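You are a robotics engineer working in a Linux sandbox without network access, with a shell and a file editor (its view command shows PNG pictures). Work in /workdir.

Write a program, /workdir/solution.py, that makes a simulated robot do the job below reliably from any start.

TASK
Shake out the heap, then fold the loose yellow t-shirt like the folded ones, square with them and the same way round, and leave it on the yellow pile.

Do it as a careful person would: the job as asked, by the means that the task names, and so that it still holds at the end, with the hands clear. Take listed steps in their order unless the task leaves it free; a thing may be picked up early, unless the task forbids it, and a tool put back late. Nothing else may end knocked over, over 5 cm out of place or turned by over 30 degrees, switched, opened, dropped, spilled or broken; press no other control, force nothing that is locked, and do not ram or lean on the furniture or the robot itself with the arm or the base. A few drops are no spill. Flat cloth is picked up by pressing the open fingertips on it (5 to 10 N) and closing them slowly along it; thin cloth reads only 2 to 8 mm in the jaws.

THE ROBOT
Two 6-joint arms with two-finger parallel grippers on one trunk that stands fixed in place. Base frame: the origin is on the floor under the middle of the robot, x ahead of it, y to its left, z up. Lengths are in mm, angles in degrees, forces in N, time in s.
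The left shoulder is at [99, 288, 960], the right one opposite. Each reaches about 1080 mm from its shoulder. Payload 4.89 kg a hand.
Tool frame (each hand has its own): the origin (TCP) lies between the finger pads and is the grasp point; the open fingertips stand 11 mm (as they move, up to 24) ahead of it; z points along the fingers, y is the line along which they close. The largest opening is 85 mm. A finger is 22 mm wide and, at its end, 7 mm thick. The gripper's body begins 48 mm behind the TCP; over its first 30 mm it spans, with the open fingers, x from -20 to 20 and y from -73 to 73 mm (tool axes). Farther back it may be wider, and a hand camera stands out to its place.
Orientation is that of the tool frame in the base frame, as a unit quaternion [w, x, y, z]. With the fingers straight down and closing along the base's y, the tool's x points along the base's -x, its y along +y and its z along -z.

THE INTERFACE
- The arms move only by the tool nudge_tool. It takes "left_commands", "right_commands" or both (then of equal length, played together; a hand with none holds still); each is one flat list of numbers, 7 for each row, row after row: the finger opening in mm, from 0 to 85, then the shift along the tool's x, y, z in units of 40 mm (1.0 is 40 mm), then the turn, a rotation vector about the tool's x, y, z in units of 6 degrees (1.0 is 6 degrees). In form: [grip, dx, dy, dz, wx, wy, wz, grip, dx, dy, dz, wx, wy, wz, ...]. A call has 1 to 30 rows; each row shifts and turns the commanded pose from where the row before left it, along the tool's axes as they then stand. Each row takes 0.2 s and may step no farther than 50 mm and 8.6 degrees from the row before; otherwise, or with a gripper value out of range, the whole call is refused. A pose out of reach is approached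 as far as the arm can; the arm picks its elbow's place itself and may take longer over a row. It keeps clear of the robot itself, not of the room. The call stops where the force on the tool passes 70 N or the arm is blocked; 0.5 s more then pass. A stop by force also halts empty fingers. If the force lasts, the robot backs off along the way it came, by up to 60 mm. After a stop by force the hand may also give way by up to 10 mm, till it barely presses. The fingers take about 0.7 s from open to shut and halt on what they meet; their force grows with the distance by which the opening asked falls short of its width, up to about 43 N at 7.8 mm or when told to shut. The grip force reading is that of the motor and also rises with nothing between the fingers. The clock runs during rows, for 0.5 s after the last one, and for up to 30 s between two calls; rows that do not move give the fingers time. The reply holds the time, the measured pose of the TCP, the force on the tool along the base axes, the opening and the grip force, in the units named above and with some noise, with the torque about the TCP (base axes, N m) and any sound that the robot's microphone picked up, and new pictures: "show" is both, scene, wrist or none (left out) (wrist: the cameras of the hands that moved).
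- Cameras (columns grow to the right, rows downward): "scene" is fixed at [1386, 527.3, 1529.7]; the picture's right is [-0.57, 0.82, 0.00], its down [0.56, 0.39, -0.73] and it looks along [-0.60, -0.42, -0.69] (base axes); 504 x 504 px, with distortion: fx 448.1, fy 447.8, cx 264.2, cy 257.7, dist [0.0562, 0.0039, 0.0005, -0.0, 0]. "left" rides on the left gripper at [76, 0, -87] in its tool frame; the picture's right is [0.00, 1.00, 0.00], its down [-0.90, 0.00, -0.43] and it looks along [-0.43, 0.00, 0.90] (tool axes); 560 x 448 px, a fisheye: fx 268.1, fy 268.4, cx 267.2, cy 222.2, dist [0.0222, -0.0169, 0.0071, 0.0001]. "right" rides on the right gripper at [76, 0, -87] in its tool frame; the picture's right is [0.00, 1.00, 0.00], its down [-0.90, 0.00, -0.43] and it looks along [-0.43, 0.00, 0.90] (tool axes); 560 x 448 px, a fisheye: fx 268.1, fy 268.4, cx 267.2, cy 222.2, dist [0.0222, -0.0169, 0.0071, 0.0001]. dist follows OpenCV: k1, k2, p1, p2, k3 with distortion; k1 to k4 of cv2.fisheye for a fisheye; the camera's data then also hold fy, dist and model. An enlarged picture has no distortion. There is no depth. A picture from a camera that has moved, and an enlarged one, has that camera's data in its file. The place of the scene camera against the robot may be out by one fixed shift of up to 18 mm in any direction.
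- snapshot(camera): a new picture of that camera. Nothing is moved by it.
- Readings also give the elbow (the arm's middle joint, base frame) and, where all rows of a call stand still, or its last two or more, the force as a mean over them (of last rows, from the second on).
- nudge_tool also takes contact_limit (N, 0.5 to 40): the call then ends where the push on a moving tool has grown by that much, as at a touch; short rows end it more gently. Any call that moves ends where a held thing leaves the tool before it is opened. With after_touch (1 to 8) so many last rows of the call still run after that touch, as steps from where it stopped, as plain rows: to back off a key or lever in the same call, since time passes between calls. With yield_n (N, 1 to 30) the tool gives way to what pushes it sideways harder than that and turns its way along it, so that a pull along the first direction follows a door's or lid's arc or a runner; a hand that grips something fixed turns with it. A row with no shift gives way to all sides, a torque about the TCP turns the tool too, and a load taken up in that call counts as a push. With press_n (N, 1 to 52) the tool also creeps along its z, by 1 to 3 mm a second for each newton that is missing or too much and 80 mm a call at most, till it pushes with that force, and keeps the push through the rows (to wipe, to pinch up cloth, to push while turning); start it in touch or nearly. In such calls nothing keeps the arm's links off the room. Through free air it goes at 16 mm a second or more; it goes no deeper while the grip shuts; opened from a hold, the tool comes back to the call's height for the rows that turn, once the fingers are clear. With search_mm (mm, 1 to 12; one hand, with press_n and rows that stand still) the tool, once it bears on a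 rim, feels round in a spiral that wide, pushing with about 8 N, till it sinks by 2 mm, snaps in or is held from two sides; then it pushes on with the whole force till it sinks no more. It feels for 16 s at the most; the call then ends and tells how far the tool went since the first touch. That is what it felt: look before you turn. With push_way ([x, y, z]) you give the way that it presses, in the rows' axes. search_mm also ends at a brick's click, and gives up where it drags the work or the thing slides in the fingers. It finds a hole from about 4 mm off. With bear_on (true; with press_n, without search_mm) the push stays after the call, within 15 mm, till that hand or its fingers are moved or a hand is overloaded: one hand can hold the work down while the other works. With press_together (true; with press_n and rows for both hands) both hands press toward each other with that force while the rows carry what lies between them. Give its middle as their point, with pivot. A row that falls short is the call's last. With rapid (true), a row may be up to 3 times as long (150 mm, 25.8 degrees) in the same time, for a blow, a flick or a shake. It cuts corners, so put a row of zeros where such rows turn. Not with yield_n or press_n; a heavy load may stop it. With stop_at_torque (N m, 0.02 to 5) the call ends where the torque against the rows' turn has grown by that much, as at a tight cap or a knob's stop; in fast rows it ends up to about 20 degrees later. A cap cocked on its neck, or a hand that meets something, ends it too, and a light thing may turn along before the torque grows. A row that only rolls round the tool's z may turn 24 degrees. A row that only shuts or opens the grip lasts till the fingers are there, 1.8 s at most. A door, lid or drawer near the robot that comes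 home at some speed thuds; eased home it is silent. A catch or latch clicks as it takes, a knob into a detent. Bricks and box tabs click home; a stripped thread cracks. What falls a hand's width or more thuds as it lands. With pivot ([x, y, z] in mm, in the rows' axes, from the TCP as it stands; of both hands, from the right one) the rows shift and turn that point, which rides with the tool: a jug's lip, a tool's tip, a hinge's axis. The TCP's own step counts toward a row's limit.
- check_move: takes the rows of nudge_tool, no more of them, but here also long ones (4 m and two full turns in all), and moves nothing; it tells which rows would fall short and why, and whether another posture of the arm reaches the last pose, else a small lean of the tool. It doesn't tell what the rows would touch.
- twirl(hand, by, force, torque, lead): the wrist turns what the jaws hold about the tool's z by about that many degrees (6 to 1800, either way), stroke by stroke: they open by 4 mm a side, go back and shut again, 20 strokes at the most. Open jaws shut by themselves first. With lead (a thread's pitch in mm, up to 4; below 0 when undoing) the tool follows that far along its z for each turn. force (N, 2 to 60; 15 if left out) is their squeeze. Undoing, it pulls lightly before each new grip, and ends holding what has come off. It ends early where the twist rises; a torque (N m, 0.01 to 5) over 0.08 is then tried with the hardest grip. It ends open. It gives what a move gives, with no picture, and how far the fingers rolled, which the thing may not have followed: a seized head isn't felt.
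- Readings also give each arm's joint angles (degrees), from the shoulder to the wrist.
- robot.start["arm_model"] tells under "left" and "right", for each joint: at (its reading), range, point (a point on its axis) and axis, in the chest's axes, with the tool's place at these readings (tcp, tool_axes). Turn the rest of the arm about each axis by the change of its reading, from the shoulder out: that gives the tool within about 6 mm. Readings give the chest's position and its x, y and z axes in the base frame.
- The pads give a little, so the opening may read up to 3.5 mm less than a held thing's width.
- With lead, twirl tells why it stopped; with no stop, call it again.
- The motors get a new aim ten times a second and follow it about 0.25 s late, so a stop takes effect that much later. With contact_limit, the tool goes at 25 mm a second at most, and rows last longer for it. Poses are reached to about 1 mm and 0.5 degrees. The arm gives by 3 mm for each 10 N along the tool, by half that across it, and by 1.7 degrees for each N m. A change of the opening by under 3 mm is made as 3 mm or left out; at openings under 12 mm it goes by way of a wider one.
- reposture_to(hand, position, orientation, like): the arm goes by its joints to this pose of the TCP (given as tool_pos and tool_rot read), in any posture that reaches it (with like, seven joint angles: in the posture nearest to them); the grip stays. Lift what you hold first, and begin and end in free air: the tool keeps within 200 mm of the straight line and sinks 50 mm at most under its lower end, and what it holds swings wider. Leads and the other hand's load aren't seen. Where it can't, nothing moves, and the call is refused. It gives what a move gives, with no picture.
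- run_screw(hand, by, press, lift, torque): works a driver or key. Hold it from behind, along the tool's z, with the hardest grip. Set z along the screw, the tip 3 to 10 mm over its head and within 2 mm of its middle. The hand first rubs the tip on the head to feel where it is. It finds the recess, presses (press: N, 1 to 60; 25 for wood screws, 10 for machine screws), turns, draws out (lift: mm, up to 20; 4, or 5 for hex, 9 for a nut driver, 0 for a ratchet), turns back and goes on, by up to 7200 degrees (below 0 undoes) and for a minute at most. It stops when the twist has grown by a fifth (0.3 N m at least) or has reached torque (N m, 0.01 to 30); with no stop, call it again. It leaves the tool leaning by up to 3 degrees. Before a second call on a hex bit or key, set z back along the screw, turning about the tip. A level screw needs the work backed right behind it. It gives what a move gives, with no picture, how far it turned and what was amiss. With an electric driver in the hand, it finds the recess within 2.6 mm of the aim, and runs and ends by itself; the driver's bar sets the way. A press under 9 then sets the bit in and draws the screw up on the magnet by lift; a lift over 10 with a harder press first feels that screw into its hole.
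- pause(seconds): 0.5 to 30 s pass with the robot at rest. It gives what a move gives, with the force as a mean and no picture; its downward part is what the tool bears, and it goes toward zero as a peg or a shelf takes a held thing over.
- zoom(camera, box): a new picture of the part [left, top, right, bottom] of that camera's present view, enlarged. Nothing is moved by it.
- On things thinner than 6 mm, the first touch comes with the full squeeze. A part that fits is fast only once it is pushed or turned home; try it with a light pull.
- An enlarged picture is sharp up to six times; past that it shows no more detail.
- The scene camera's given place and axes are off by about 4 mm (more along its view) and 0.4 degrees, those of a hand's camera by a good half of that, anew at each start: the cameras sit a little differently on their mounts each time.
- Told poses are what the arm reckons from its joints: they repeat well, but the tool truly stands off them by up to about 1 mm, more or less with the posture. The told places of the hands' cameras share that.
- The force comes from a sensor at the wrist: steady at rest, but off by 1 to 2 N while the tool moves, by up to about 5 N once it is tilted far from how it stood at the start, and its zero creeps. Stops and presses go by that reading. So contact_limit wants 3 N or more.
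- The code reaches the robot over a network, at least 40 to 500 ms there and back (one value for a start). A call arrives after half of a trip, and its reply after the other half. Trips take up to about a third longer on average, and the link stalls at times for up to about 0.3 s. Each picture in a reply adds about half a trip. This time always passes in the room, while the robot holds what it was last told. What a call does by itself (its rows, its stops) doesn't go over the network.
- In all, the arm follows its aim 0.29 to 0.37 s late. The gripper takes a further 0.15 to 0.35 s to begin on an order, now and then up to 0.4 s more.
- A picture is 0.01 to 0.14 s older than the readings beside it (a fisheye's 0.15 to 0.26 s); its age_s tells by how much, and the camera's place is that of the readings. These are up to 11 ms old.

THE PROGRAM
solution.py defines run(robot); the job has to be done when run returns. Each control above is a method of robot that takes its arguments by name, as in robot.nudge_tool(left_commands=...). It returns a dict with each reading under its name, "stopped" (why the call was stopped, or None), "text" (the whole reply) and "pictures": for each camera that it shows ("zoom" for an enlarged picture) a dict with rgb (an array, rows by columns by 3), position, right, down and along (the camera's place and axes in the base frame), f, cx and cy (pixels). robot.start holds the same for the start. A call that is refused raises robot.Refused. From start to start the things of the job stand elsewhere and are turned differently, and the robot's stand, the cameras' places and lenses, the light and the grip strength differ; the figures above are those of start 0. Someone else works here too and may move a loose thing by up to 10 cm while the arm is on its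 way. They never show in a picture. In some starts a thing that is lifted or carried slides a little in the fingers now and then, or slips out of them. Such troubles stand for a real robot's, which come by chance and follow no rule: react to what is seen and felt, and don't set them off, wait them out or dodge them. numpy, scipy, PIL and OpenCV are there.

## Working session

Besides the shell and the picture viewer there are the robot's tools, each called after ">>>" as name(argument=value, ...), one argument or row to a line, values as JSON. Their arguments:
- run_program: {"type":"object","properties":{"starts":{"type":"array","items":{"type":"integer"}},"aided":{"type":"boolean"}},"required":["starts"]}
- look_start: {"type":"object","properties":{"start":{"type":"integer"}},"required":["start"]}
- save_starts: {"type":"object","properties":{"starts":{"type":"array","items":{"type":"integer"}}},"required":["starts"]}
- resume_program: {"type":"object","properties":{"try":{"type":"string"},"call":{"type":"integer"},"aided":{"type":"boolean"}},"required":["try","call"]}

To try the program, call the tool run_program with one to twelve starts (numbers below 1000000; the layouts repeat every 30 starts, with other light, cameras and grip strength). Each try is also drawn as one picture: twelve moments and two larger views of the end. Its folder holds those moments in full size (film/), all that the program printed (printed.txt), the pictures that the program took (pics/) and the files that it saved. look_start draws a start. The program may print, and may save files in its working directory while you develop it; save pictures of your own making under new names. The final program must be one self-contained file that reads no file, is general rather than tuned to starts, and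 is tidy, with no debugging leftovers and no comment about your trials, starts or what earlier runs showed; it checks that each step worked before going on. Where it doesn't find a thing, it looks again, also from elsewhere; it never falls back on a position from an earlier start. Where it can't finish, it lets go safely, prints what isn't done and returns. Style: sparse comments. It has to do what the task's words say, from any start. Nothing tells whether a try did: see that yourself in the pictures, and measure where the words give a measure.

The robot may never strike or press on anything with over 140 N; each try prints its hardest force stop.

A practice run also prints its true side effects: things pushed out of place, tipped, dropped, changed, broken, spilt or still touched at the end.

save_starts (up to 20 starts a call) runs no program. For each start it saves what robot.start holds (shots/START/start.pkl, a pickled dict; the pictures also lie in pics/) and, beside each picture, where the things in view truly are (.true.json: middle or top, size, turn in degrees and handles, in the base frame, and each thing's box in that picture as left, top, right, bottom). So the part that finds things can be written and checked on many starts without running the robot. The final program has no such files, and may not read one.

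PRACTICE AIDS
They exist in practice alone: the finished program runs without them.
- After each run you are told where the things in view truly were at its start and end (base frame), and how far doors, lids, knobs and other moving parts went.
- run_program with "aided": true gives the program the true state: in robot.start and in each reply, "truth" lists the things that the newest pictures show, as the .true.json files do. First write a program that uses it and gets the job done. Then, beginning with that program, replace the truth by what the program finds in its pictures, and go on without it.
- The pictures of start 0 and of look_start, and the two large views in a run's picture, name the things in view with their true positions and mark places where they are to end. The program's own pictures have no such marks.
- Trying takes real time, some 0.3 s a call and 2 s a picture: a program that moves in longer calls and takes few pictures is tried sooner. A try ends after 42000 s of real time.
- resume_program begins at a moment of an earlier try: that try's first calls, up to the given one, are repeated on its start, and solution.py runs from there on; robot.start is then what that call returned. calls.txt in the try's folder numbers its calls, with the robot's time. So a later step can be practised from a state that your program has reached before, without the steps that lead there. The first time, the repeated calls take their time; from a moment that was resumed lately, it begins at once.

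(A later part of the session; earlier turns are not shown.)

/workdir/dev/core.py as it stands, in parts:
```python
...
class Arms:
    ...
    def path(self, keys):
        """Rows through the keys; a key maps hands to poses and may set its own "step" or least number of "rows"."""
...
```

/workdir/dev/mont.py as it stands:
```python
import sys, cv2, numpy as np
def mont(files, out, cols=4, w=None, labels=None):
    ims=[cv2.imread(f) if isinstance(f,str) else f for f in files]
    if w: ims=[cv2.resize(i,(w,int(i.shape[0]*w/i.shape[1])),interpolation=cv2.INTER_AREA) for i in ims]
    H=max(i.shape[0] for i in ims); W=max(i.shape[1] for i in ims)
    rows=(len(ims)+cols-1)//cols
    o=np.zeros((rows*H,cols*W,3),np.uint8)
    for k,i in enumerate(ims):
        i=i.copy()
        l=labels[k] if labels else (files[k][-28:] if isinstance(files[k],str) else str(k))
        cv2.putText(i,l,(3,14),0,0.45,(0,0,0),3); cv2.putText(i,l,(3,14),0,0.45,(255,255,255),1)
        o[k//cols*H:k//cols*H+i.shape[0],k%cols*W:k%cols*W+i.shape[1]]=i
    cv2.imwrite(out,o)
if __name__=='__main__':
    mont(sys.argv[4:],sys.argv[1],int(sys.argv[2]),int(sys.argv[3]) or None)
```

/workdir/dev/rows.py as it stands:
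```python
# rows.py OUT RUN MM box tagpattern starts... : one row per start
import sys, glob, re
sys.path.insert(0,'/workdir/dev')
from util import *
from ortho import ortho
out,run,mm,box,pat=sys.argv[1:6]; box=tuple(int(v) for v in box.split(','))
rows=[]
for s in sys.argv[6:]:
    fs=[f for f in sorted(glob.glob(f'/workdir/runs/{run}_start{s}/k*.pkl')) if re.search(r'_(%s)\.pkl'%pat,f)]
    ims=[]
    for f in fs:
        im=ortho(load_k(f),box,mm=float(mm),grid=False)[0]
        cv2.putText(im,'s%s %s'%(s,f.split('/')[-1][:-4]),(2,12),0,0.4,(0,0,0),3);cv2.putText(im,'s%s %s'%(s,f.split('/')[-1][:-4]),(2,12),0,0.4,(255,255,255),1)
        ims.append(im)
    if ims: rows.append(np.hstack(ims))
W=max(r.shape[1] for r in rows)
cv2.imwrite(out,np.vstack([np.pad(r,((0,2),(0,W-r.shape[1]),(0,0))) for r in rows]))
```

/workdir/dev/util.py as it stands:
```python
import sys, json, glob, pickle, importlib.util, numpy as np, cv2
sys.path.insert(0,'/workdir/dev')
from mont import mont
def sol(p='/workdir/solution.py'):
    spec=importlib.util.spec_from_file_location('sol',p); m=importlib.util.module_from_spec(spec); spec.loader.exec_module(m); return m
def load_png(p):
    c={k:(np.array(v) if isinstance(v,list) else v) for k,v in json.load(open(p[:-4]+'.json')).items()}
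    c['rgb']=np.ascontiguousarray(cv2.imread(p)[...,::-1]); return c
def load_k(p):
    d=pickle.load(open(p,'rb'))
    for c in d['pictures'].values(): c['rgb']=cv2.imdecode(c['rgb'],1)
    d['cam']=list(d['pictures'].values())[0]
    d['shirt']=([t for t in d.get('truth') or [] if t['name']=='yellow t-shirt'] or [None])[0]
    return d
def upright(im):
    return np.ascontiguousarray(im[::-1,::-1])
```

>>> run_program(
  starts=[1,2,0,3,9,6,7,11,12,13,16,19],
  aided=true,
)

```text
start 1: the program ran to its end; ended at 299 s after 117 calls; force stops 0; side effects: none; picture: runs/020_start1/film.png
truly, at the start (base frame, mm): yellow pile top [747.0, -98.0, 808.0], turned -82.0 degrees; yellow t-shirt middle [794.0, 331.0, 772.0], its own corners (two of the hem, then the upper outer ends) [[879.0, 346.0, 742.0], [802.0, 327.0, 741.0], [746.0, 429.0, 741.0], [851.0, 257.0, 741.0]], the middle of its top edge [704.0, 358.0, 742.0], 21% lying open; folded yellow t-shirt middle [759.0, -213.0, 777.0], turned -80.0 degrees; folded yellow t-shirt middle [770.0, -201.0, 756.0], turned -83.0 degrees; shirt board middle [763.0, -207.0, 743.0], turned -82.0 degrees
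truly, at the end (base frame, mm): yellow pile top [747.0, -98.0, 808.0], turned -82.0 degrees; yellow t-shirt middle [754.0, -209.0, 801.0], its own corners (two of the hem, then the upper outer ends) [[831.0, -174.0, 805.0], [848.0, -226.0, 805.0], [813.0, -245.0, 801.0], [780.0, -132.0, 797.0]], the middle of its top edge [864.0, -196.0, 790.0], 27% lying open; folded yellow t-shirt middle [759.0, -213.0, 777.0], turned -80.0 degrees; folded yellow t-shirt middle [770.0, -201.0, 756.0], turned -83.0 degrees; shirt board middle [763.0, -207.0, 743.0], turned -82.0 degrees

start 2: the program ran to its end; ended at 354 s after 136 calls; force stops 0; side effects: none; picture: runs/020_start2/film.png
truly, at the start (base frame, mm): yellow pile top [826.0, -170.0, 808.0], turned -104.0 degrees; yellow t-shirt middle [794.0, 331.0, 772.0], its own corners (two of the hem, then the upper outer ends) [[879.0, 346.0, 742.0], [802.0, 327.0, 741.0], [746.0, 429.0, 741.0], [851.0, 257.0, 741.0]], the middle of its top edge [704.0, 358.0, 742.0], 21% lying open; folded yellow t-shirt middle [793.0, -280.0, 777.0], turned -103.0 degrees; folded yellow t-shirt middle [803.0, -280.0, 756.0], turned -106.0 degrees; shirt board middle [799.0, -276.0, 743.0], turned -104.0 degrees
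truly, at the end (base frame, mm): yellow pile top [826.0, -170.0, 808.0], turned -104.0 degrees; yellow t-shirt middle [787.0, -278.0, 801.0], its own corners (two of the hem, then the upper outer ends) [[876.0, -263.0, 798.0], [867.0, -319.0, 798.0], [832.0, -342.0, 798.0], [835.0, -229.0, 802.0]], the middle of its top edge [896.0, -306.0, 789.0], 27% lying open; folded yellow t-shirt middle [793.0, -280.0, 777.0], turned -103.0 degrees; folded yellow t-shirt middle [803.0, -280.0, 756.0], turned -106.0 degrees; shirt board middle [799.0, -276.0, 743.0], turned -104.0 degrees

start 0: the program ran to its end; ended at 545 s after 186 calls; force stops 0; side effects: none; picture: runs/020_start0/film.png
truly, at the start (base frame, mm): yellow pile top [856.0, -89.0, 808.0], turned -108.0 degrees; yellow t-shirt middle [796.0, 349.0, 772.0], its own corners (two of the hem, then the upper outer ends) [[711.0, 334.0, 742.0], [788.0, 353.0, 741.0], [844.0, 251.0, 741.0], [739.0, 423.0, 741.0]], the middle of its top edge [886.0, 322.0, 742.0], 20% lying open; folded yellow t-shirt middle [816.0, -196.0, 777.0], turned -107.0 degrees; folded yellow t-shirt middle [825.0, -195.0, 756.0], turned -109.0 degrees
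truly, at the end (base frame, mm): yellow pile top [856.0, -89.0, 808.0], turned -108.0 degrees; yellow t-shirt middle [659.0, 166.0, 752.0], its own corners (two of the hem, then the upper outer ends) [[752.0, 140.0, 753.0], [735.0, 193.0, 747.0], [716.0, 222.0, 752.0], [681.0, 92.0, 751.0]], the middle of its top edge [764.0, 162.0, 744.0], 26% lying open; folded yellow t-shirt middle [816.0, -196.0, 777.0], turned -107.0 degrees; folded yellow t-shirt middle [825.0, -195.0, 756.0], turned -109.0 degrees; shirt board middle [822.0, -193.0, 743.0], turned -108.0 degrees
Not done: the shirt does not lie neatly folded on the pile, because the collar does not lie in the middle on top

start 3: the program ran to its end; ended at 159 s after 66 calls; force stops 0; side effects: none; picture: runs/020_start3/film.png
truly, at the start (base frame, mm): yellow pile top [822.0, -82.0, 808.0], turned -99.0 degrees; yellow t-shirt middle [792.0, 354.0, 772.0], its own corners (two of the hem, then the upper outer ends) [[802.0, 397.0, 741.0], [821.0, 348.0, 742.0], [804.0, 241.0, 741.0], [738.0, 392.0, 741.0]], the middle of its top edge [790.0, 319.0, 783.0], 20% lying open
truly, at the end (base frame, mm): yellow pile top [822.0, -82.0, 808.0], turned -99.0 degrees; yellow t-shirt middle [783.0, -190.0, 801.0], its own corners (two of the hem, then the upper outer ends) [[863.0, -167.0, 798.0], [846.0, -236.0, 796.0], [828.0, -248.0, 797.0], [834.0, -131.0, 799.0]], the middle of its top edge [901.0, -200.0, 789.0], 29% lying open; folded yellow t-shirt middle [799.0, -194.0, 777.0], turned -98.0 degrees; folded yellow t-shirt middle [809.0, -198.0, 756.0], turned -100.0 degrees; shirt board middle [805.0, -190.0, 743.0], turned -99.0 degrees

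start 9: the program ran to its end; ended at 537 s after 199 calls; force stops 0; side effects: none; picture: runs/020_start9/film.png
truly, at the start (base frame, mm): yellow pile top [814.0, -112.0, 808.0], turned -83.0 degrees; yellow t-shirt middle [792.0, 354.0, 772.0], its own corners (two of the hem, then the upper outer ends) [[802.0, 397.0, 741.0], [821.0, 348.0, 742.0], [804.0, 241.0, 741.0], [738.0, 392.0, 741.0]], the middle of its top edge [790.0, 319.0, 783.0], 20% lying open
truly, at the end (base frame, mm): yellow pile top [814.0, -112.0, 808.0], turned -83.0 degrees; yellow t-shirt middle [813.0, -230.0, 801.0], its own corners (two of the hem, then the upper outer ends) [[892.0, -203.0, 809.0], [897.0, -245.0, 803.0], [876.0, -273.0, 801.0], [851.0, -173.0, 802.0]], the middle of its top edge [922.0, -211.0, 789.0], 27% lying open; folded yellow t-shirt middle [822.0, -226.0, 777.0], turned -82.0 degrees; folded yellow t-shirt middle [834.0, -216.0, 756.0], turned -85.0 degrees; shirt board middle [827.0, -221.0, 743.0], turned -83.0 degrees

start 6: the program ran to its end; ended at 253 s after 95 calls; force stops 0; side effects: none; picture: runs/020_start6/film.png
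truly, at the start (base frame, mm): yellow pile top [800.0, -196.0, 808.0], turned -75.0 degrees; yellow t-shirt middle [798.0, 326.0, 772.0], its own corners (two of the hem, then the upper outer ends) [[788.0, 283.0, 741.0], [769.0, 332.0, 742.0], [786.0, 439.0, 741.0], [852.0, 288.0, 741.0]], the middle of its top edge [800.0, 361.0, 783.0], 19% lying open; folded yellow t-shirt middle [825.0, -308.0, 777.0], turned -74.0 degrees
truly, at the end (base frame, mm): yellow pile top [800.0, -196.0, 808.0], turned -75.0 degrees; yellow t-shirt middle [816.0, -311.0, 802.0], its own corners (two of the hem, then the upper outer ends) [[881.0, -268.0, 814.0], [910.0, -319.0, 796.0], [881.0, -348.0, 804.0], [833.0, -238.0, 798.0]], the middle of its top edge [919.0, -278.0, 791.0], 25% lying open; folded yellow t-shirt middle [824.0, -308.0, 777.0], turned -74.0 degrees; folded yellow t-shirt middle [834.0, -297.0, 756.0], turned -76.0 degrees; shirt board middle [828.0, -302.0, 743.0], turned -75.0 degrees

start 7: the program ran to its end; ended at 150 s after 60 calls; force stops 0; side effects: none; picture: runs/020_start7/film.png
truly, at the start (base frame, mm): yellow pile top [777.0, -160.0, 808.0], turned -64.0 degrees; yellow t-shirt middle [794.0, 331.0, 772.0], its own corners (two of the hem, then the upper outer ends) [[879.0, 346.0, 742.0], [802.0, 327.0, 741.0], [746.0, 429.0, 741.0], [851.0, 257.0, 741.0]], the middle of its top edge [704.0, 358.0, 742.0], 21% lying open; folded yellow t-shirt middle [822.0, -266.0, 777.0], turned -63.0 degrees; folded yellow t-shirt middle [829.0, -261.0, 756.0], turned -65.0 degrees; shirt board middle [825.0, -259.0, 743.0], turned -64.0 degrees
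truly, at the end (base frame, mm): yellow pile top [777.0, -160.0, 808.0], turned -64.0 degrees; yellow t-shirt middle [804.0, -272.0, 802.0], its own corners (two of the hem, then the upper outer ends) [[871.0, -214.0, 805.0], [901.0, -256.0, 803.0], [833.0, -299.0, 798.0], [821.0, -205.0, 797.0]], the middle of its top edge [912.0, -236.0, 793.0], 27% lying open; folded yellow t-shirt middle [822.0, -266.0, 777.0], turned -63.0 degrees; folded yellow t-shirt middle [829.0, -261.0, 756.0], turned -65.0 degrees; shirt board middle [825.0, -259.0, 743.0], turned -64.0 degrees

start 11: the program ran to its end; ended at 224 s after 76 calls; force stops 0; side effects: none; picture: runs/020_start11/film.png
truly, at the start (base frame, mm): yellow pile top [831.0, -182.0, 808.0], turned -114.0 degrees; yellow t-shirt middle [796.0, 349.0, 772.0], its own corners (two of the hem, then the upper outer ends) [[711.0, 334.0, 742.0], [788.0, 353.0, 741.0], [844.0, 251.0, 741.0], [739.0, 423.0, 741.0]], the middle of its top edge [886.0, 322.0, 742.0], 20% lying open; folded yellow t-shirt middle [780.0, -285.0, 777.0], turned -112.0 degrees
truly, at the end (base frame, mm): yellow pile top [831.0, -182.0, 808.0], turned -114.0 degrees; yellow t-shirt middle [763.0, -274.0, 801.0], its own corners (two of the hem, then the upper outer ends) [[827.0, -288.0, 798.0], [817.0, -324.0, 799.0], [796.0, -328.0, 806.0], [842.0, -258.0, 804.0]], the middle of its top edge [868.0, -323.0, 789.0], 27% lying open; folded yellow t-shirt middle [780.0, -285.0, 777.0], turned -112.0 degrees; folded yellow t-shirt middle [790.0, -281.0, 756.0], turned -115.0 degrees; shirt board middle [787.0, -283.0, 743.0], turned -114.0 degrees

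start 12: the program ran to its end; ended at 414 s after 141 calls; force stops 0; side effects: none; picture: runs/020_start12/film.png
truly, at the start (base frame, mm): yellow pile top [769.0, -183.0, 808.0], turned -73.0 degrees; yellow t-shirt middle [792.0, 354.0, 772.0], its own corners (two of the hem, then the upper outer ends) [[802.0, 397.0, 741.0], [821.0, 348.0, 742.0], [804.0, 241.0, 741.0], [738.0, 392.0, 741.0]], the middle of its top edge [790.0, 319.0, 783.0], 20% lying open
truly, at the end (base frame, mm): yellow pile top [769.0, -183.0, 808.0], turned -73.0 degrees; yellow t-shirt middle [780.0, -298.0, 802.0], its own corners (two of the hem, then the upper outer ends) [[852.0, -239.0, 796.0], [858.0, -298.0, 802.0], [817.0, -397.0, 803.0], [755.0, -216.0, 805.0]], the middle of its top edge [888.0, -242.0, 789.0], 27% lying open; folded yellow t-shirt middle [798.0, -294.0, 777.0], turned -72.0 degrees; folded yellow t-shirt middle [807.0, -283.0, 756.0], turned -74.0 degrees; shirt board middle [801.0, -288.0, 743.0], turned -73.0 degrees

start 13: the program ran to its end; ended at 199 s after 72 calls; force stops 0; side effects: none; picture: runs/020_start13/film.png
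truly, at the start (base frame, mm): yellow pile top [826.0, -174.0, 808.0], turned -93.0 degrees; yellow t-shirt middle [798.0, 326.0, 772.0], its own corners (two of the hem, then the upper outer ends) [[788.0, 283.0, 741.0], [769.0, 332.0, 742.0], [786.0, 439.0, 741.0], [852.0, 288.0, 741.0]], the middle of its top edge [800.0, 361.0, 783.0], 19% lying open
truly, at the end (base frame, mm): yellow pile top [826.0, -174.0, 808.0], turned -93.0 degrees; yellow t-shirt middle [797.0, -290.0, 803.0], its own corners (two of the hem, then the upper outer ends) [[878.0, -275.0, 815.0], [866.0, -323.0, 791.0], [834.0, -352.0, 802.0], [827.0, -249.0, 803.0]], the middle of its top edge [901.0, -291.0, 789.0], 26% lying open; folded yellow t-shirt middle [814.0, -288.0, 777.0], turned -92.0 degrees; folded yellow t-shirt middle [824.0, -288.0, 756.0], turned -95.0 degrees; shirt board middle [819.0, -284.0, 743.0], turned -93.0 degrees

start 16: the program ran to its end; ended at 309 s after 106 calls; force stops 0; side effects: none; picture: runs/020_start16/film.png
truly, at the start (base frame, mm): yellow pile top [784.0, -146.0, 808.0], turned -75.0 degrees; yellow t-shirt middle [792.0, 354.0, 772.0], its own corners (two of the hem, then the upper outer ends) [[802.0, 397.0, 741.0], [821.0, 348.0, 742.0], [804.0, 241.0, 741.0], [738.0, 392.0, 741.0]], the middle of its top edge [790.0, 319.0, 783.0], 20% lying open; folded yellow t-shirt middle [809.0, -258.0, 777.0], turned -74.0 degrees; folded yellow t-shirt middle [818.0, -246.0, 756.0], turned -76.0 degrees; shirt board middle [812.0, -252.0, 743.0], turned -75.0 degrees
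truly, at the end (base frame, mm): yellow pile top [784.0, -146.0, 808.0], turned -75.0 degrees; yellow t-shirt middle [802.0, -262.0, 801.0], its own corners (two of the hem, then the upper outer ends) [[903.0, -223.0, 796.0], [899.0, -280.0, 796.0], [866.0, -324.0, 800.0], [817.0, -184.0, 794.0]], the middle of its top edge [902.0, -219.0, 806.0], 28% lying open; folded yellow t-shirt middle [809.0, -258.0, 777.0], turned -74.0 degrees; folded yellow t-shirt middle [818.0, -246.0, 756.0], turned -76.0 degrees; shirt board middle [812.0, -252.0, 743.0], turned -75.0 degrees

start 19: the program ran to its end; ended at 502 s after 193 calls; force stops 0; side effects: none; picture: runs/020_start19/film.png
truly, at the start (base frame, mm): yellow pile top [804.0, -81.0, 808.0], turned -101.0 degrees; yellow t-shirt middle [794.0, 331.0, 772.0], its own corners (two of the hem, then the upper outer ends) [[879.0, 346.0, 742.0], [802.0, 327.0, 741.0], [746.0, 429.0, 741.0], [851.0, 257.0, 741.0]], the middle of its top edge [704.0, 358.0, 742.0], 21% lying open; folded yellow t-shirt middle [776.0, -193.0, 777.0], turned -100.0 degrees; folded yellow t-shirt middle [786.0, -195.0, 756.0], turned -103.0 degrees; shirt board middle [782.0, -189.0, 743.0], turned -101.0 degrees
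truly, at the end (base frame, mm): yellow pile top [804.0, -81.0, 808.0], turned -101.0 degrees; yellow t-shirt middle [770.0, -189.0, 802.0], its own corners (two of the hem, then the upper outer ends) [[854.0, -181.0, 801.0], [816.0, -224.0, 814.0], [817.0, -257.0, 795.0], [821.0, -129.0, 797.0]], the middle of its top edge [880.0, -189.0, 789.0], 27% lying open; folded yellow t-shirt middle [776.0, -193.0, 777.0], turned -100.0 degrees; folded yellow t-shirt middle [786.0, -195.0, 756.0], turned -103.0 degrees; shirt board middle [782.0, -189.0, 743.0], turned -101.0 degrees
```

```bash
cd /workdir; for s in 1 2 0 3 9 6 7 11 12 13 16 19; do echo "=== $s"; grep -E "^(variant|step|SETBACK|CHECK.*(FAILED|forced)|EMPTY|end|slant|packet|strip|slide)" runs/020_start$s/log.txt | cut -c1-170 | awk '{ if ($1=="step") printf "%s ", $2; else print "\n" $0 }' | grep -v '^$'; echo; done
```

```text
=== 1
variant {'ATTEMPTS': 2, 'fail': 'sides do not', 'lax': ('the collar stands up',)}
trail ends hem smooth 
strip [993.5, 133.3] 177.13 85.94 82.95 out 1.92 short 19.97 collar [416.5, -10.4] [[87, 85], [86, 86], [84, 85], [83, 84], [84, 83]]
CHECK the sides do not lie straight ok forced
SETBACK the sides do not lie straight
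trail ends sleeves hem smooth 
strip [995.5, 148.7] 176.89 85.41 81.52 out 7.34 short 22.06 collar [417.8, 3.7] [[90, 86], [86, 84], [82, 85], [85, 82], [85, 82]]
slide [995.5, 148.7] 176.89 [963.5, 150.4] 176.89
strip [970.3, 148.1] 176.43 86.55 80.67 out 4.01 short -3.02 collar False [[90, 87], [86, 84], [81, 84], [83, 81], [85, 83]]
packet [553.5, 173.3] -4.96 length 225.44 width 171.21 181.98 out 1.42 print 1.1 [-0.8, -0.6]
end [-0.7, 0.0] [5.5, 8.5] print 0.99 [2.6, 1.6]
slant -49.94

=== 2
variant {'ATTEMPTS': 2, 'fail': 'collar does not lie in the middle on top', 'lax': ('the collar stands up',)}
trail ends hem smooth 
strip [982.2, 169.0] 178.35 81.86 79.74 out 3.2 short 8.38 collar False [[80, 82], [82, 82], [81, 80], [80, 80], [79, 83]]
slide [982.2, 169.0] 178.35 [963.8, 169.5] 178.35
strip [968.2, 171.8] 178.77 81.84 79.66 out 3.0 short -5.73 collar False [[81, 82], [82, 82], [80, 80], [80, 80], [80, 82]]
packet [554.0, 176.9] -0.49 length 218.26 width 164.05 176.85 out 2.89 print 0.89 [-10.9, 7.3]
CHECK the collar does not lie in the middle on top ok forced
SETBACK the collar does not lie in the middle on top
trail trail trail ends sleeves hem 
strip [1001.9, 160.9] 179.36 83.44 81.54 out 2.46 short 27.97 collar [420.0, -0.0] [[83, 85], [84, 82], [81, 83], [84, 82], [83, 83]]
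slide [1001.9, 160.9] 179.36 [964.0, 161.4] 179.36
strip [969.9, 166.7] 180.51 81.75 80.91 out 3.5 short -4.1 collar False [[82, 84], [82, 80], [81, 81], [80, 82], [82, 85]]
packet [555.9, 160.4] 1.88 length 219.58 width 166.79 171.4 out 1.54 print 0.92 [-4.1, 0.7]
end [-3.1, 0.1] [6.9, 4.9] print 1.04 [5.5, 2.1]
slant -43.4

=== 0
variant {'ATTEMPTS': 2, 'fail': None, 'lax': ('the collar stands up',)}
trail ends corner sleeves hem smooth 
strip [993.7, 201.8] 175.94 84.33 81.2 out 5.84 short 20.7 collar [405.6, 4.7] [[83, 86], [84, 84], [83, 83], [82, 82], [78, 86]]
slide [993.7, 201.8] 175.94 [963.1, 204.0] 175.94
strip [969.7, 205.9] 176.35 82.18 81.34 out 3.81 short -3.55 collar False [[81, 82], [83, 82], [82, 82], [81, 82], [79, 85]]
packet [558.9, 232.2] -3.07 length 219.51 width 166.14 166.5 out 20.92 print 0.45 [-0.0, -1.3]
CHECK the collar does not lie in the middle on top FAILED 
SETBACK the collar does not lie in the middle on top
trail trail ends corner trail ends sleeves hem sleeves hem smooth 
slide [1008.5, 180.9] 173.03 [992.0, 135.0] 178
strip [994.0, 164.3] 179.97 88.44 84.29 out 5.33 short 20.0 collar [406.0, -2.0] [[92, 90], [86, 90], [84, 84], [86, 86], [85, 89]]
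slide [994.0, 164.3] 179.97 [964.0, 164.3] 179.97
strip [971.9, 164.9] 180.38 87.98 83.28 out 4.06 short -2.11 collar False [[91, 89], [86, 88], [86, 82], [83, 85], [84, 90]]
packet [557.7, 162.1] 1.24 length 217.16 width 170.22 185.6 out 1.07 print 0.0 [10.7, -6.8]
CHECK the collar does not lie in the middle on top FAILED 
SETBACK the collar does not lie in the middle on top

=== 3
variant {'ATTEMPTS': 2, 'fail': None, 'lax': ('the collar stands up',)}
trail ends hem smooth 
strip [1006.0, 183.7] 180.47 89.49 90.6 out 2.89 short 32.05 collar [419.9, -12.0] [[85, 91], [91, 91], [92, 88], [91, 91], [89, 93]]
slide [1006.0, 183.7] 180.47 [964.0, 183.3] 180.47
strip [972.1, 183.2] 180.33 88.34 89.76 out 3.16 short -1.92 collar False [[87, 89], [89, 89], [90, 88], [88, 91], [89, 93]]
packet [561.8, 182.0] 0.92 length 229.1 width 179.06 175.08 out 1.85 print 1.07 [6.9, 6.6]
end [-12.2, -2.9] [-3.1, 3.2] print 1.02 [2.0, 10.0]
slant -55.5

=== 9
variant {'ATTEMPTS': 2, 'fail': 'square on the pile', 'lax': ('the collar stands up',)}
trail ends hem sleeves hem 
strip [1007.8, 145.4] 181.13 86.68 85.52 out 11.82 short 33.83 collar [417.8, -7.9] [[85, 93], [86, 87], [88, 81], [86, 87], [84, 86]]
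slide [1007.8, 145.4] 181.13 [963.9, 144.5] 181.13
strip [976.5, 143.7] 181.1 85.87 84.0 out 5.25 short 2.56 collar False [[85, 87], [86, 86], [86, 80], [82, 86], [83, 90]]
packet [558.7, 132.2] 2.48 length 219.97 width 179.86 180.11 out 2.81 print 1.09 [-5.3, 5.6]
end [-8.4, -2.3] [0.7, 10.9] print 0.99 [-8.0, 11.0]
CHECK the shirt does not lie square on the pile ok forced
SETBACK the shirt does not lie square on the pile
trail ends corner trail ends sleeves hem swap ends sleeves hem 
strip [1008.9, 167.5] 181.99 87.99 80.83 out 3.92 short 35.13 collar [419.7, -9.9] [[87, 86], [88, 86], [85, 86], [83, 81], [79, 84]]
slide [1008.9, 167.5] 181.99 [963.8, 165.9] 181.99
strip [971.9, 168.6] 182.69 86.03 81.11 out 4.85 short -1.71 collar False [[86, 85], [86, 84], [84, 83], [81, 82], [78, 87]]
packet [556.7, 149.8] 3.63 length 221.44 width 174.48 175.82 out 2.86 print 1.11 [-4.7, 1.8]
end [-6.1, -6.0] [-0.8, 3.5] print 0.99 [-2.9, 1.7]
slant -49.77

=== 6
variant {'ATTEMPTS': 2, 'fail': None, 'lax': ('the collar stands up',)}
trail ends sleeves hem smooth sleeves hem smooth 
strip [1001.2, 155.4] 182.64 81.41 75.85 out 2.98 short 27.64 collar [413.5, -11.5] [[80, 82], [81, 81], [78, 78], [78, 77], [75, 78]]
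slide [1001.2, 155.4] 182.64 [963.6, 153.7] 182.64
strip [974.2, 151.6] 182.21 80.08 75.56 out 2.61 short 0.46 collar False [[79, 80], [80, 79], [78, 78], [76, 76], [75, 81]]
packet [559.8, 137.1] 1.92 length 212.06 width 157.39 158.58 out 2.14 print 0.98 [-5.5, -6.0]
end [-4.0, 1.2] [-0.6, -0.9] print 1.05 [-2.2, -3.9]
slant -42.0

=== 7
variant {'ATTEMPTS': 2, 'fail': None, 'lax': ('the collar stands up',)}
trail ends hem 
strip [1007.2, 154.8] 178.27 83.37 82.52 out 1.94 short 33.34 collar [413.7, 9.7] [[84, 83], [84, 84], [83, 83], [84, 82], [82, 84]]
slide [1007.2, 154.8] 178.27 [963.8, 156.1] 178.27
strip [980.2, 158.0] 178.77 82.64 81.57 out 4.76 short 6.32 collar False [[83, 84], [82, 82], [84, 82], [81, 82], [80, 86]]
packet [565.6, 165.0] 0.67 length 216.81 width 169.92 163.2 out 2.21 print 1.17 [-4.6, -6.5]
end [-10.4, 1.0] [-10.3, -2.0] print 1.03 [-10.0, -2.9]
slant -42.1

=== 11
variant {'ATTEMPTS': 2, 'fail': None, 'lax': ('the collar stands up',)}
trail ends corner sleeves hem 
strip [1007.1, 158.5] 178.09 85.07 81.85 out 2.98 short 33.28 collar [415.9, 1.7] [[82, 87], [84, 84], [83, 83], [85, 82], [79, 83]]
slide [1007.1, 158.5] 178.09 [963.8, 159.9] 178.09
strip [974.4, 159.0] 178.26 84.08 81.57 out 3.05 short 0.53 collar False [[84, 84], [84, 84], [83, 83], [82, 82], [78, 84]]
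packet [566.3, 166.0] 0.25 length 213.9 width 166.9 175.58 out 1.8 print 1.04 [-7.3, 0.8]
end [-14.6, 3.3] [-10.5, 5.4] print 0.97 [-4.8, 3.1]
slant -61.34

=== 12
variant {'ATTEMPTS': 2, 'fail': 'swap', 'lax': ('the collar stands up',)}
trail ends sleeves hem swap ends corner hem swap ends sleeves hem smooth 
strip [989.0, 139.0] 182.94 89.65 80.43 out 1.99 short 15.53 collar [405.7, -5.1] [[88, 91], [88, 87], [83, 86], [83, 81], [83, 82]]
slide [989.0, 139.0] 182.94 [963.5, 137.7] 182.94
strip [982.3, 136.2] 182.33 87.27 79.91 out 2.41 short 8.6 collar False [[85, 89], [86, 86], [82, 84], [80, 80], [83, 81]]
slide [982.3, 136.2] 182.33 [963.7, 135.5] 182.33
strip [968.1, 132.7] 181.28 87.28 79.24 out 2.91 short -5.78 collar False [[84, 88], [87, 86], [82, 84], [80, 80], [81, 82]]
packet [559.2, 127.7] 1.58 length 214.32 width 170.95 188.6 out 15.42 print 0.97 [-9.8, 3.6]
end [-7.6, -10.1] [2.5, 6.3] print 1.02 [-3.4, 12.5]
slant -33.58

=== 13
variant {'ATTEMPTS': 2, 'fail': None, 'lax': ('the collar stands up',)}
trail ends sleeves hem smooth 
strip [1000.5, 175.6] 183.9 87.04 82.01 out 7.59 short 27.42 collar [411.2, -11.2] [[85, 89], [85, 87], [87, 82], [82, 84], [77, 90]]
slide [1000.5, 175.6] 183.9 [963.1, 173.0] 183.9
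strip [977.2, 166.9] 182.76 84.34 81.56 out 6.96 short 3.66 collar False [[84, 85], [85, 84], [84, 83], [81, 82], [77, 89]]
packet [564.9, 144.5] 4.53 length 218.57 width 166.94 170.05 out 1.63 print 1.04 [-3.7, -7.1]
end [-7.2, 0.2] [-11.1, -5.2] print 1.0 [-4.9, -4.9]
slant -53.97

=== 16
variant {'ATTEMPTS': 2, 'fail': None, 'lax': ('the collar stands up',)}
trail ends corner sleeves hem swap ends corner hem smooth 
strip [979.2, 146.4] 182.37 86.58 87.99 out 10.8 short 5.56 collar [393.0, -22.7] [[85, 91], [88, 88], [88, 86], [86, 90], [87, 99]]
packet [557.2, 127.6] 5.2 length 218.58 width 179.82 188.41 out 5.35 print 0.94 [-9.3, 0.0]
end [-1.9, -14.1] [-3.4, 6.8] print 0.91 [-10.5, 7.0]
slant -39.33

=== 19
variant {'ATTEMPTS': 2, 'fail': 'square on the pile', 'lax': ('the collar stands up',)}
trail ends hem 
slide [1001.9, 182.5] 173.22 [992.0, 135.0] 178
strip [993.8, 154.5] 180.98 88.34 80.95 out 2.29 short 19.88 collar [412.0, -1.8] [[88, 90], [87, 87], [83, 83], [83, 83], [82, 82]]
slide [993.8, 154.5] 180.98 [963.9, 154.0] 180.98
strip [971.9, 158.0] 181.88 88.09 80.42 out 4.28 short -1.85 collar False [[85, 89], [87, 86], [84, 83], [82, 82], [80, 84]]
packet [557.3, 143.8] 3.71 length 226.89 width 169.11 180.46 out 1.75 print 1.12 [4.8, -2.9]
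end [-4.0, -2.2] [2.1, 3.1] print 1.0 [8.4, 2.0]
CHECK the shirt does not lie square on the pile ok forced
SETBACK the shirt does not lie square on the pile
trail ends corner trail ends sleeves hem swap ends sleeves hem smooth 
strip [993.9, 209.4] 183.51 82.9 88.35 out 5.19 short 20.63 collar [410.7, -21.2] [[84, 84], [86, 85], [83, 87], [89, 87], [91, 90]]
slide [993.9, 209.4] 183.51 [963.3, 207.5] 183.51
strip [973.0, 206.2] 183.03 81.4 86.4 out 5.8 short -0.51 collar False [[83, 82], [83, 84], [82, 85], [87, 86], [91, 92]]
packet [558.6, 185.4] 2.1 length 222.29 width 170.74 181.22 out 1.83 print 1.12 [1.7, 7.9]
end [-3.0, -4.2] [-0.3, 18.0] print 1.01 [0.8, 12.8]
slant -52.5
```

```bash
cd /workdir; cat dev/endm.py; python dev/endm.py view/e20.png 020 1 2 3 9 6 7 11 12 13 16 19
```

```text
# endm.py OUT RUN starts: the last view of the pile in the frame of the top folded shirt, with its outline
import sys, glob, re, json
sys.path.insert(0,'/workdir/dev')
from util import *
S=sol()
out,run=sys.argv[1:3]
ims=[]
for s in sys.argv[3:]:
    fs=sorted(glob.glob(f'/workdir/runs/{run}_start{s}/k*.pkl'))
    L=[l for l in open(f'/workdir/runs/{run}_start{s}/log.txt') if l.startswith('pile [')][0]
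    x,y,a=[float(v) for v in re.findall(r'-?[\d.]+',L)[:3]]
    P=S.Place((x,y),a)
    for f,z in ((fs[0],776),([f for f in fs if f.endswith('_end.pkl')][-1],796)):
        d=load_k(f)
        g=np.stack(np.meshgrid(np.arange(160,-160,-0.8),np.arange(140,-140,-0.8),indexing='ij'),-1)
        px=S.project(d['cam'],np.dstack([P.at(g),np.full(g.shape[:2],z)])).astype(np.float32)
        im=cv2.remap(d['cam']['rgb'],px[...,0],px[...,1],cv2.INTER_CUBIC)[...,::-1].copy()
        Q=lambda v:(int(round((140-v[1])/0.8)),int(round((160-v[0])/0.8)))
        cv2.polylines(im,[np.array([Q(p-(325,0)) for p in S.FOLDED.ring])],True,(255,0,0),1)
        cv2.rectangle(im,Q((114.5+25,94.5+25)),Q((-114.5-25,-94.5-25)),(0,0,255),1)
        cv2.putText(im,'s%s'%s,(2,12),0,0.5,(255,255,255),1)
        ims.append(im)
mont(ims,out,4,None,['']*len(ims))
```

View /workdir/view/e20.png

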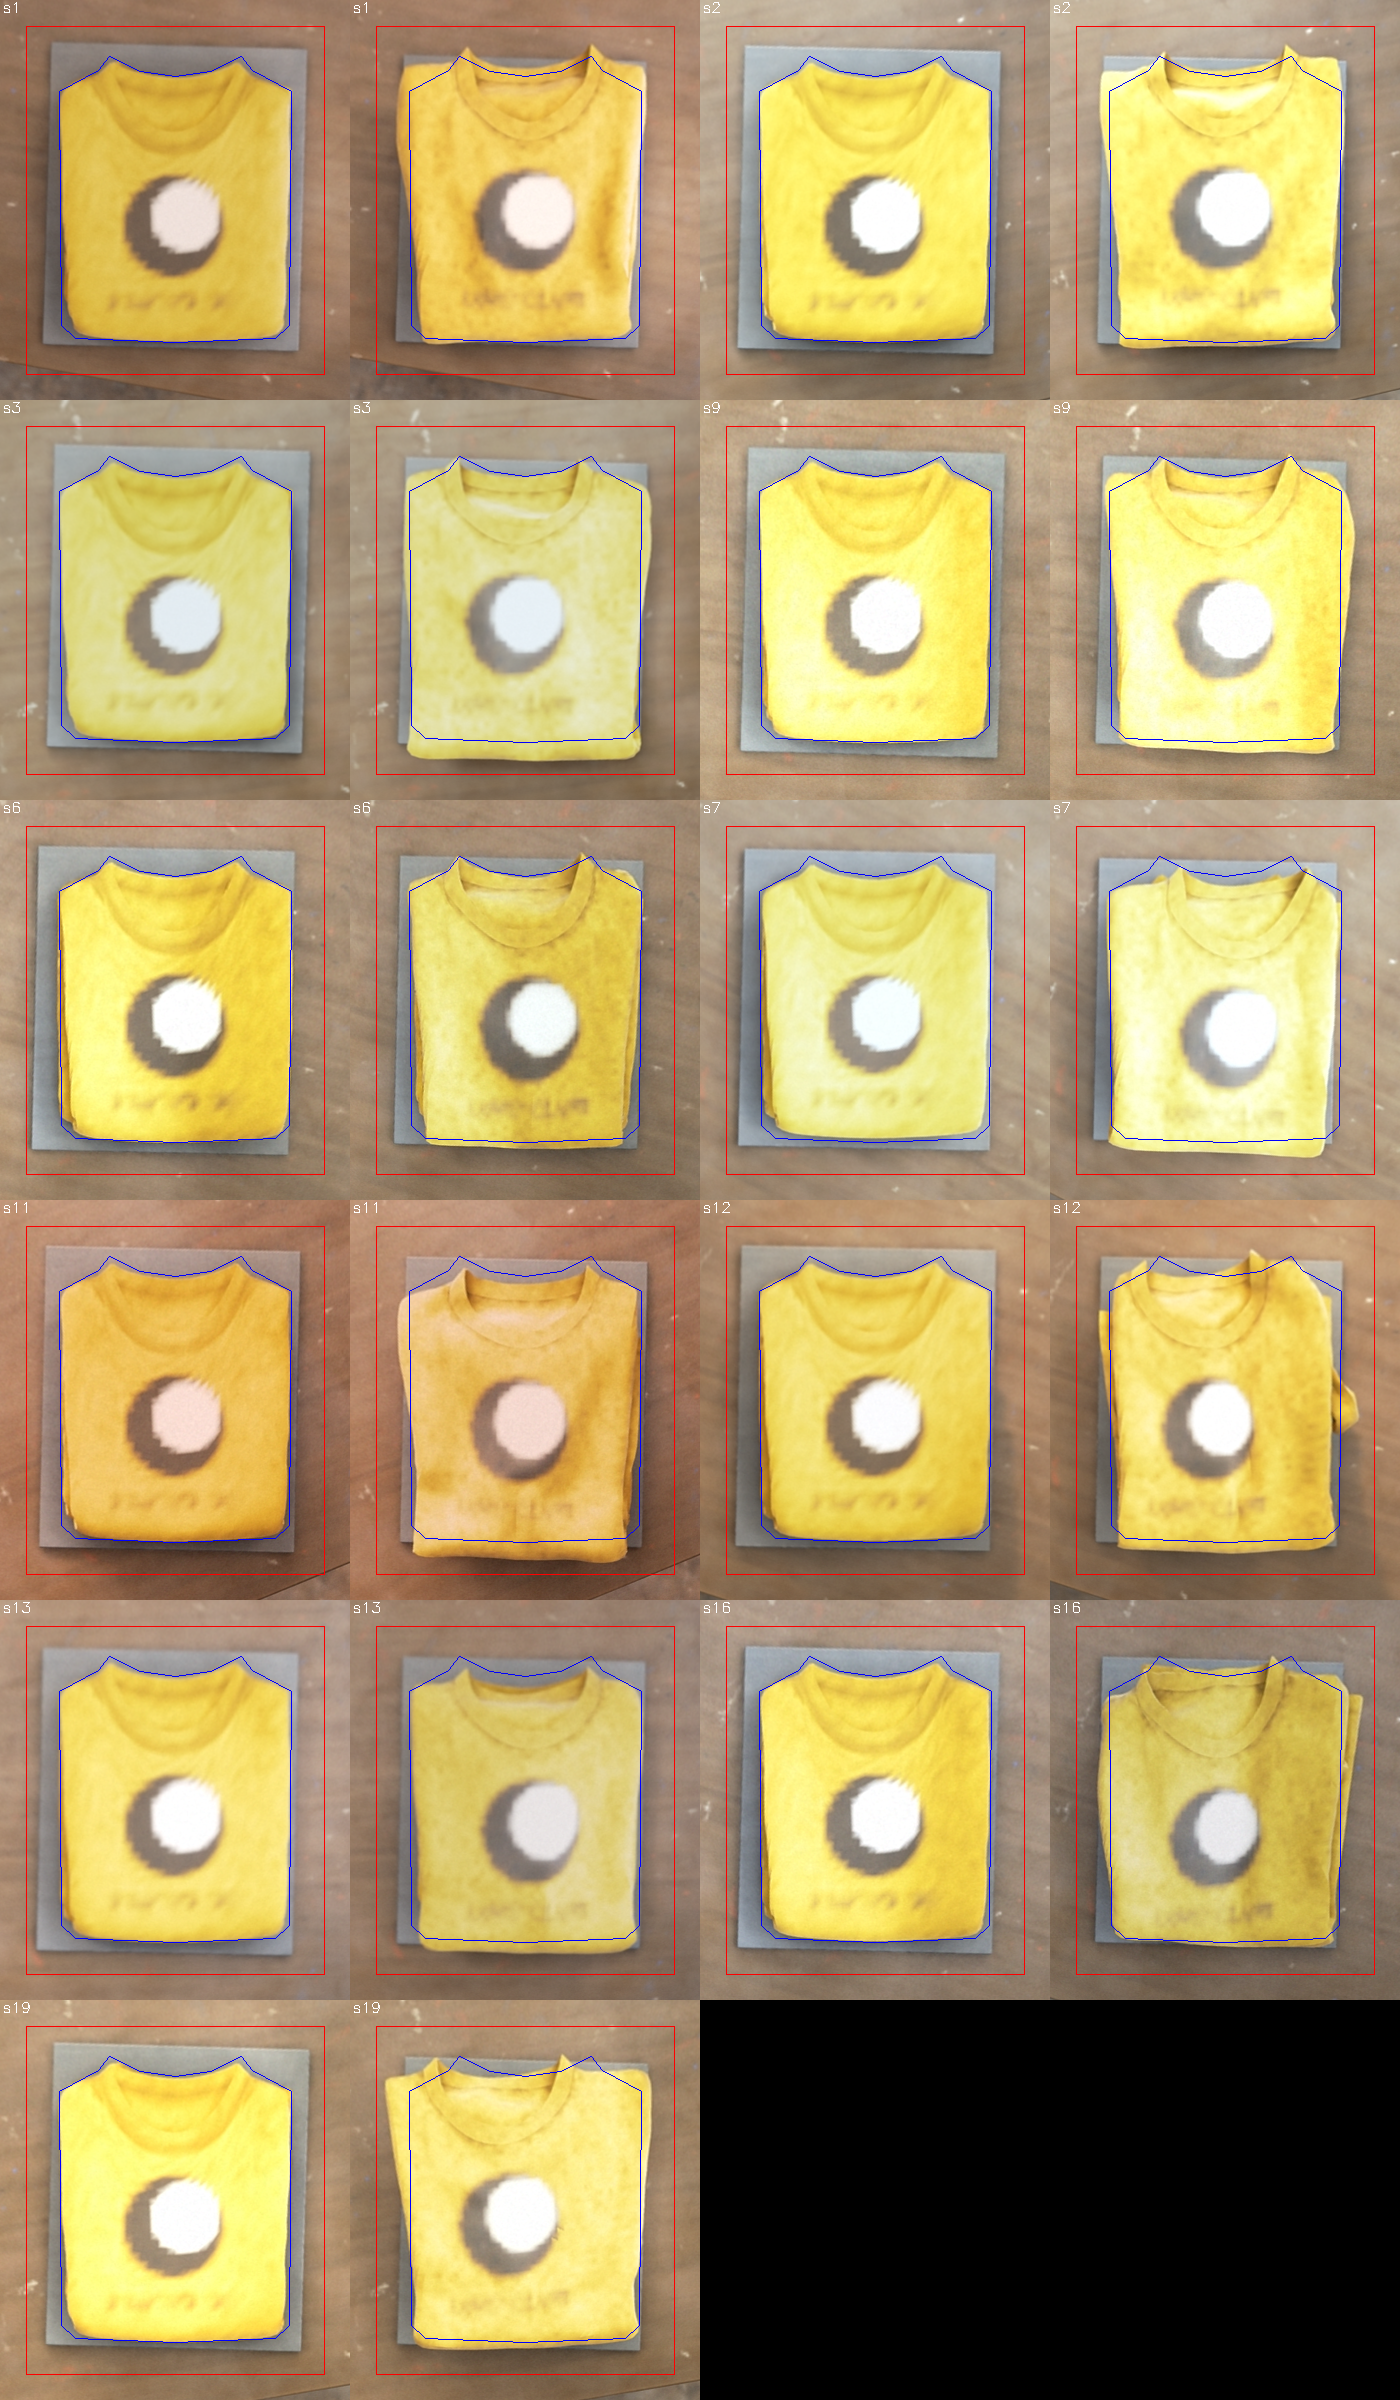

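```bash
cd /workdir; python dev/rows.py view/r0.png 020 1.6 520,1060,-130,440 'side|strip|half' 0; grep -v "call n=\|      T\|^pile\|PIC.*pile" runs/020_start0/log.txt | cut -c1-230 | tail -60
```

```text
step sleeves
pinch left [926.0, 474.5, 758.3, 54.3, 0.0, 0.0, 60.0] right [653.3, 154.2, 758.3, 36.3, 0.0, 0.0, 60.0]
span 419.78 465.24
PIC 21 spread t=None ([[650, 68, 750], [644, 384, 744], [969, 474, 760], [937, 14, 756]], [877.0, 264.0, 746.0], 0.72, 766.0)
fit [639.0, 235.8] 0.87 549.96 0.72 532.0 sleeves [249.4, 238.4] print 0.0 last sleeves
step hem
pinch left [656.2, 370.2, 761.6, -89.1, 0.0, -0.0, 42.0] right [655.8, 86.2, 761.6, 90.9, -0.0, 0.0, 42.0]
span 288.53 303.53
PIC 22 spread t=None ([[961, 21, 761], [974, 329, 762], [646, 404, 756], [637, 11, 742]], [581.0, 222.0, 730.0], 0.87, 766.0)
fit [977.4, 187.9] 181.05 442.23 0.88 2260.0 sleeves [181.6, 250.0] print 184.0 last hem
body [155.0, 163.3, 147.9, 168.4, 140.7, 173.5] shoulder 107.28
step sleeves
pinch left [658.7, 408.9, 758.3, -73.9, 0.0, -0.0, 60.0] right [648.9, 17.1, 758.3, 45.4, 0.0, 0.0, 60.0]
span 393.67 452.29
PIC 23 spread t=None ([[651, 53, 742], [655, 374, 742], [950, 435, 766], [931, -20, 753]], [890.0, 228.0, 752.0], 0.72, 767.0)
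fit [646.7, 218.2] -0.4 644.49 0.73 540.0 sleeves [236.0, 250.1] print 0.0 last sleeves
step hem
pinch left [667.9, 357.9, 761.6, -90.4, -0.0, -0.0, 42.0] right [662.1, 69.9, 761.6, 89.6, 0.0, 0.0, 42.0]
span 292.71 307.71
PIC 24 spread t=None ([[983, 41, 761], [990, 348, 757], [665, 433, 755], [648, -20, 745]], [583.0, 226.0, 735.0], 0.96, 762.0)
fit [996.1, 196.7] 175.29 699.08 0.95 3064.0 sleeves [254.0, 223.8] print 204.0 last hem
body [156.8, 165.4, 161.7, 160.5, 164.6, 158.4] shoulder 183.07
step smooth
collar [585.5, 223.5] 0.67
shirt [1008.9, 200.2] 176.84 fit [996.1, 196.7] 175.3 699.06 hem 4.73 [[164, 160], [162, 160], [164, 159], [225, 197], [193, 196]]
smooth left [334.9, 203.2] 28 [11.2, 21.2]
smooth right [323.6, 221.2] 32 [-0.6, -3.8]
PIC 25 spread t=None ([[983, 42, 761], [990, 348, 757], [678, 453, 750], [648, -22, 741]], [587.0, 234.0, 741.0], 0.97, 762.0)
fit [997.4, 198.4] 175.4 734.81 0.97 2920.0 sleeves [257.0, 239.9] print 160.0 last smooth
body [158.3, 163.9, 163.1, 160.4, 165.4, 161.1] shoulder 188.17
PIC 26 side t=None ([[983, 42, 761], [990, 348, 757], [678, 453, 750], [648, -22, 741]], [587.0, 234.0, 741.0], 0.97, 762.0)
collar [586.3, 231.9] 0.77
shirt [1009.1, 199.9] 175.68 fit [997.0, 198.3] 175.45 732.84 hem 4.98 [[165, 160], [163, 157], [168, 159], [238, 216], [195, 197]]
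try [326.3, 232.2] [333.3, 5.8] 20
plan 38.96 [669.3, 210.9, 779.5, 80.7, 18.0, 21.4, 0.0]
pinch left [957.4, 50.7, 763.9, -4.3, 19.9, -1.5, 42.0] right [665.0, -14.3, 763.9, 80.7, 3.2, 19.7, 42.0]
PIC 27 side t=None ([[1002, 160, 752], [1000, 330, 757], [685, 445, 750], [663, 200, 756]], [589.0, 230.0, 741.0], 0.7, 772.0)
collar [587.6, 232.4] 0.58
shirt [1008.5, 180.9] 173.03 fit [1001.3, 181.9] 171.81 527.68 hem 4.8 [[89, 160], [84, 161], [75, 160], [79, 209], [79, 199]]
slide [1008.5, 180.9] 173.03 [992.0, 135.0] 178
PIC 28 side t=None ([[992, 109, 752], [977, 284, 757], [657, 379, 750], [647, 131, 754]], [580.0, 156.0, 729.0], 0.7, 771.0)
collar [583.4, 154.3] 0.57
shirt [1006.9, 133.5] 177.19 fit [987.9, 133.2] 175.25 494.78 hem 14.58 [[93, 155], [83, 162], [77, 161], [79, 208], [80, 221]]
try [337.4, 211.5] [339.4, 48.2] 20
plan 22.92 [665.1, 190.4, 779.6, 57.2, 13.0, 20.2, 0.0]
pinch left [970.2, 285.8, 762.3, -2.8, 4.0, -0.2, 42.0] right [675.4, 353.9, 764.0, 57.2, 13.0, 20.2, 42.0]
PIC 29 strip t=None ([[997, 138, 754], [978, 194, 755], [653, 216, 759], [649, 134, 753]], [582.0, 158.0, 730.0], 0.5, 782.0)
collar [588.0, 166.6] 0.57
strip [994.0, 164.3] 179.97 88.44 84.29 out 5.33 short 20.0 collar [406.0, -2.0] [[92, 90], [86, 90], [84, 84], [86, 86], [85, 89]]
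CHECK the sides do not lie straight ok 
slide [994.0, 164.3] 179.97 [964.0, 164.3] 179.97
PIC 30 strip t=None ([[976, 141, 754], [956, 192, 755], [626, 219, 753], [621, 134, 752]], [575.0, 156.0, 704.0], 0.47, 779.0)
collar [577.9, 144.1] 0.34
strip [971.9, 164.9] 180.38 87.98 83.28 out 4.06 short -2.11 collar False [[91, 89], [86, 88], [86, 82], [83, 85], [84, 90]]
CHECK the sides do not lie straight ok 
clamp 387.36 70
PIC 31 half t=None ([[752, 140, 753], [735, 193, 747], [716, 222, 752], [681, 92, 751]], [764.0, 162.0, 744.0], 0.26, 777.0)
packet [557.7, 162.1] 1.24 length 217.16 width 170.22 185.6 out 1.07 print 0.0 [10.7, -6.8]
CHECK the collar does not lie in the middle on top FAILED 
SETBACK the collar does not lie in the middle on top
```

```bash
cd /workdir; python - <<'EOF'
import sys,glob; sys.path.insert(0,'dev')
from util import *
ims=[];names=[]
for f in sorted(glob.glob('runs/020_start0/k*.pkl')):
    n=int(f.split('/k')[1][:2])
    if n in (6,7,8,9,10,11,12,22,24,25,29,31):
        d=load_k(f); ims.append(cv2.resize(d['cam']['rgb'][...,::-1],None,fx=0.7,fy=0.7,interpolation=cv2.INTER_AREA)); names.append(f.split('/')[-1]); print(f,d['cam']['rgb'].shape)
mont(ims,'view/s0.png',4,None,names)
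EOF
grep -h "^fit" runs/020_start{9,12,16,19}/log.txt | grep "last hem" | cut -c1-200
```

```text
runs/020_start0/k06_spread.pkl (560, 560, 3)
runs/020_start0/k07_spread.pkl (560, 560, 3)
runs/020_start0/k08_spread.pkl (560, 560, 3)
runs/020_start0/k09_side.pkl (560, 560, 3)
runs/020_start0/k10_side.pkl (560, 560, 3)
runs/020_start0/k11_strip.pkl (560, 560, 3)
runs/020_start0/k12_strip.pkl (560, 560, 3)
runs/020_start0/k22_spread.pkl (560, 560, 3)
runs/020_start0/k24_spread.pkl (560, 560, 3)
runs/020_start0/k25_spread.pkl (560, 560, 3)
runs/020_start0/k29_strip.pkl (560, 560, 3)
runs/020_start0/k31_half.pkl (560, 560, 3)
fit [987.7, 142.7] 177.17 662.27 0.89 48.0 sleeves [232.8, 197.8] print 0.0 last hem
fit [1003.2, 144.9] 177.16 794.3 0.95 752.0 sleeves [247.0, 233.1] print 0.0 last hem
fit [1006.4, 175.2] 180.26 603.0 0.9 1028.0 sleeves [185.7, 250.2] print 1920.0 last hem
fit [1000.0, 155.7] 179.44 738.23 0.94 360.0 sleeves [229.1, 243.2] print 0.0 last hem
fit [1001.1, 136.9] 177.09 697.49 0.96 2032.0 sleeves [257.6, 228.1] print 1000 last hem
fit [990.4, 152.9] 176.45 647.37 0.92 680.0 sleeves [188.9, 231.2] print 1512.0 last hem
fit [982.9, 147.6] 177.34 745.31 0.94 312.0 sleeves [207.7, 248.1] print 0.0 last hem
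fit [1010.1, 164.0] 178.89 697.04 0.94 1900.0 sleeves [232.8, 219.5] print 2056.0 last hem
fit [1001.9, 146.5] 176.34 585.23 0.91 1228.0 sleeves [207.9, 225.5] print 0.0 last hem
fit [982.8, 201.3] 176.35 749.76 0.98 4332.0 sleeves [244.3, 250.7] print 0.0 last hem
fit [1005.4, 215.4] 185.45 684.55 0.92 944.0 sleeves [204.4, 250.3] print 1908.0 last hem
fit [1005.5, 206.2] 179.54 666.25 0.91 976.0 sleeves [205.0, 205.3] print 0.0 last hem
```

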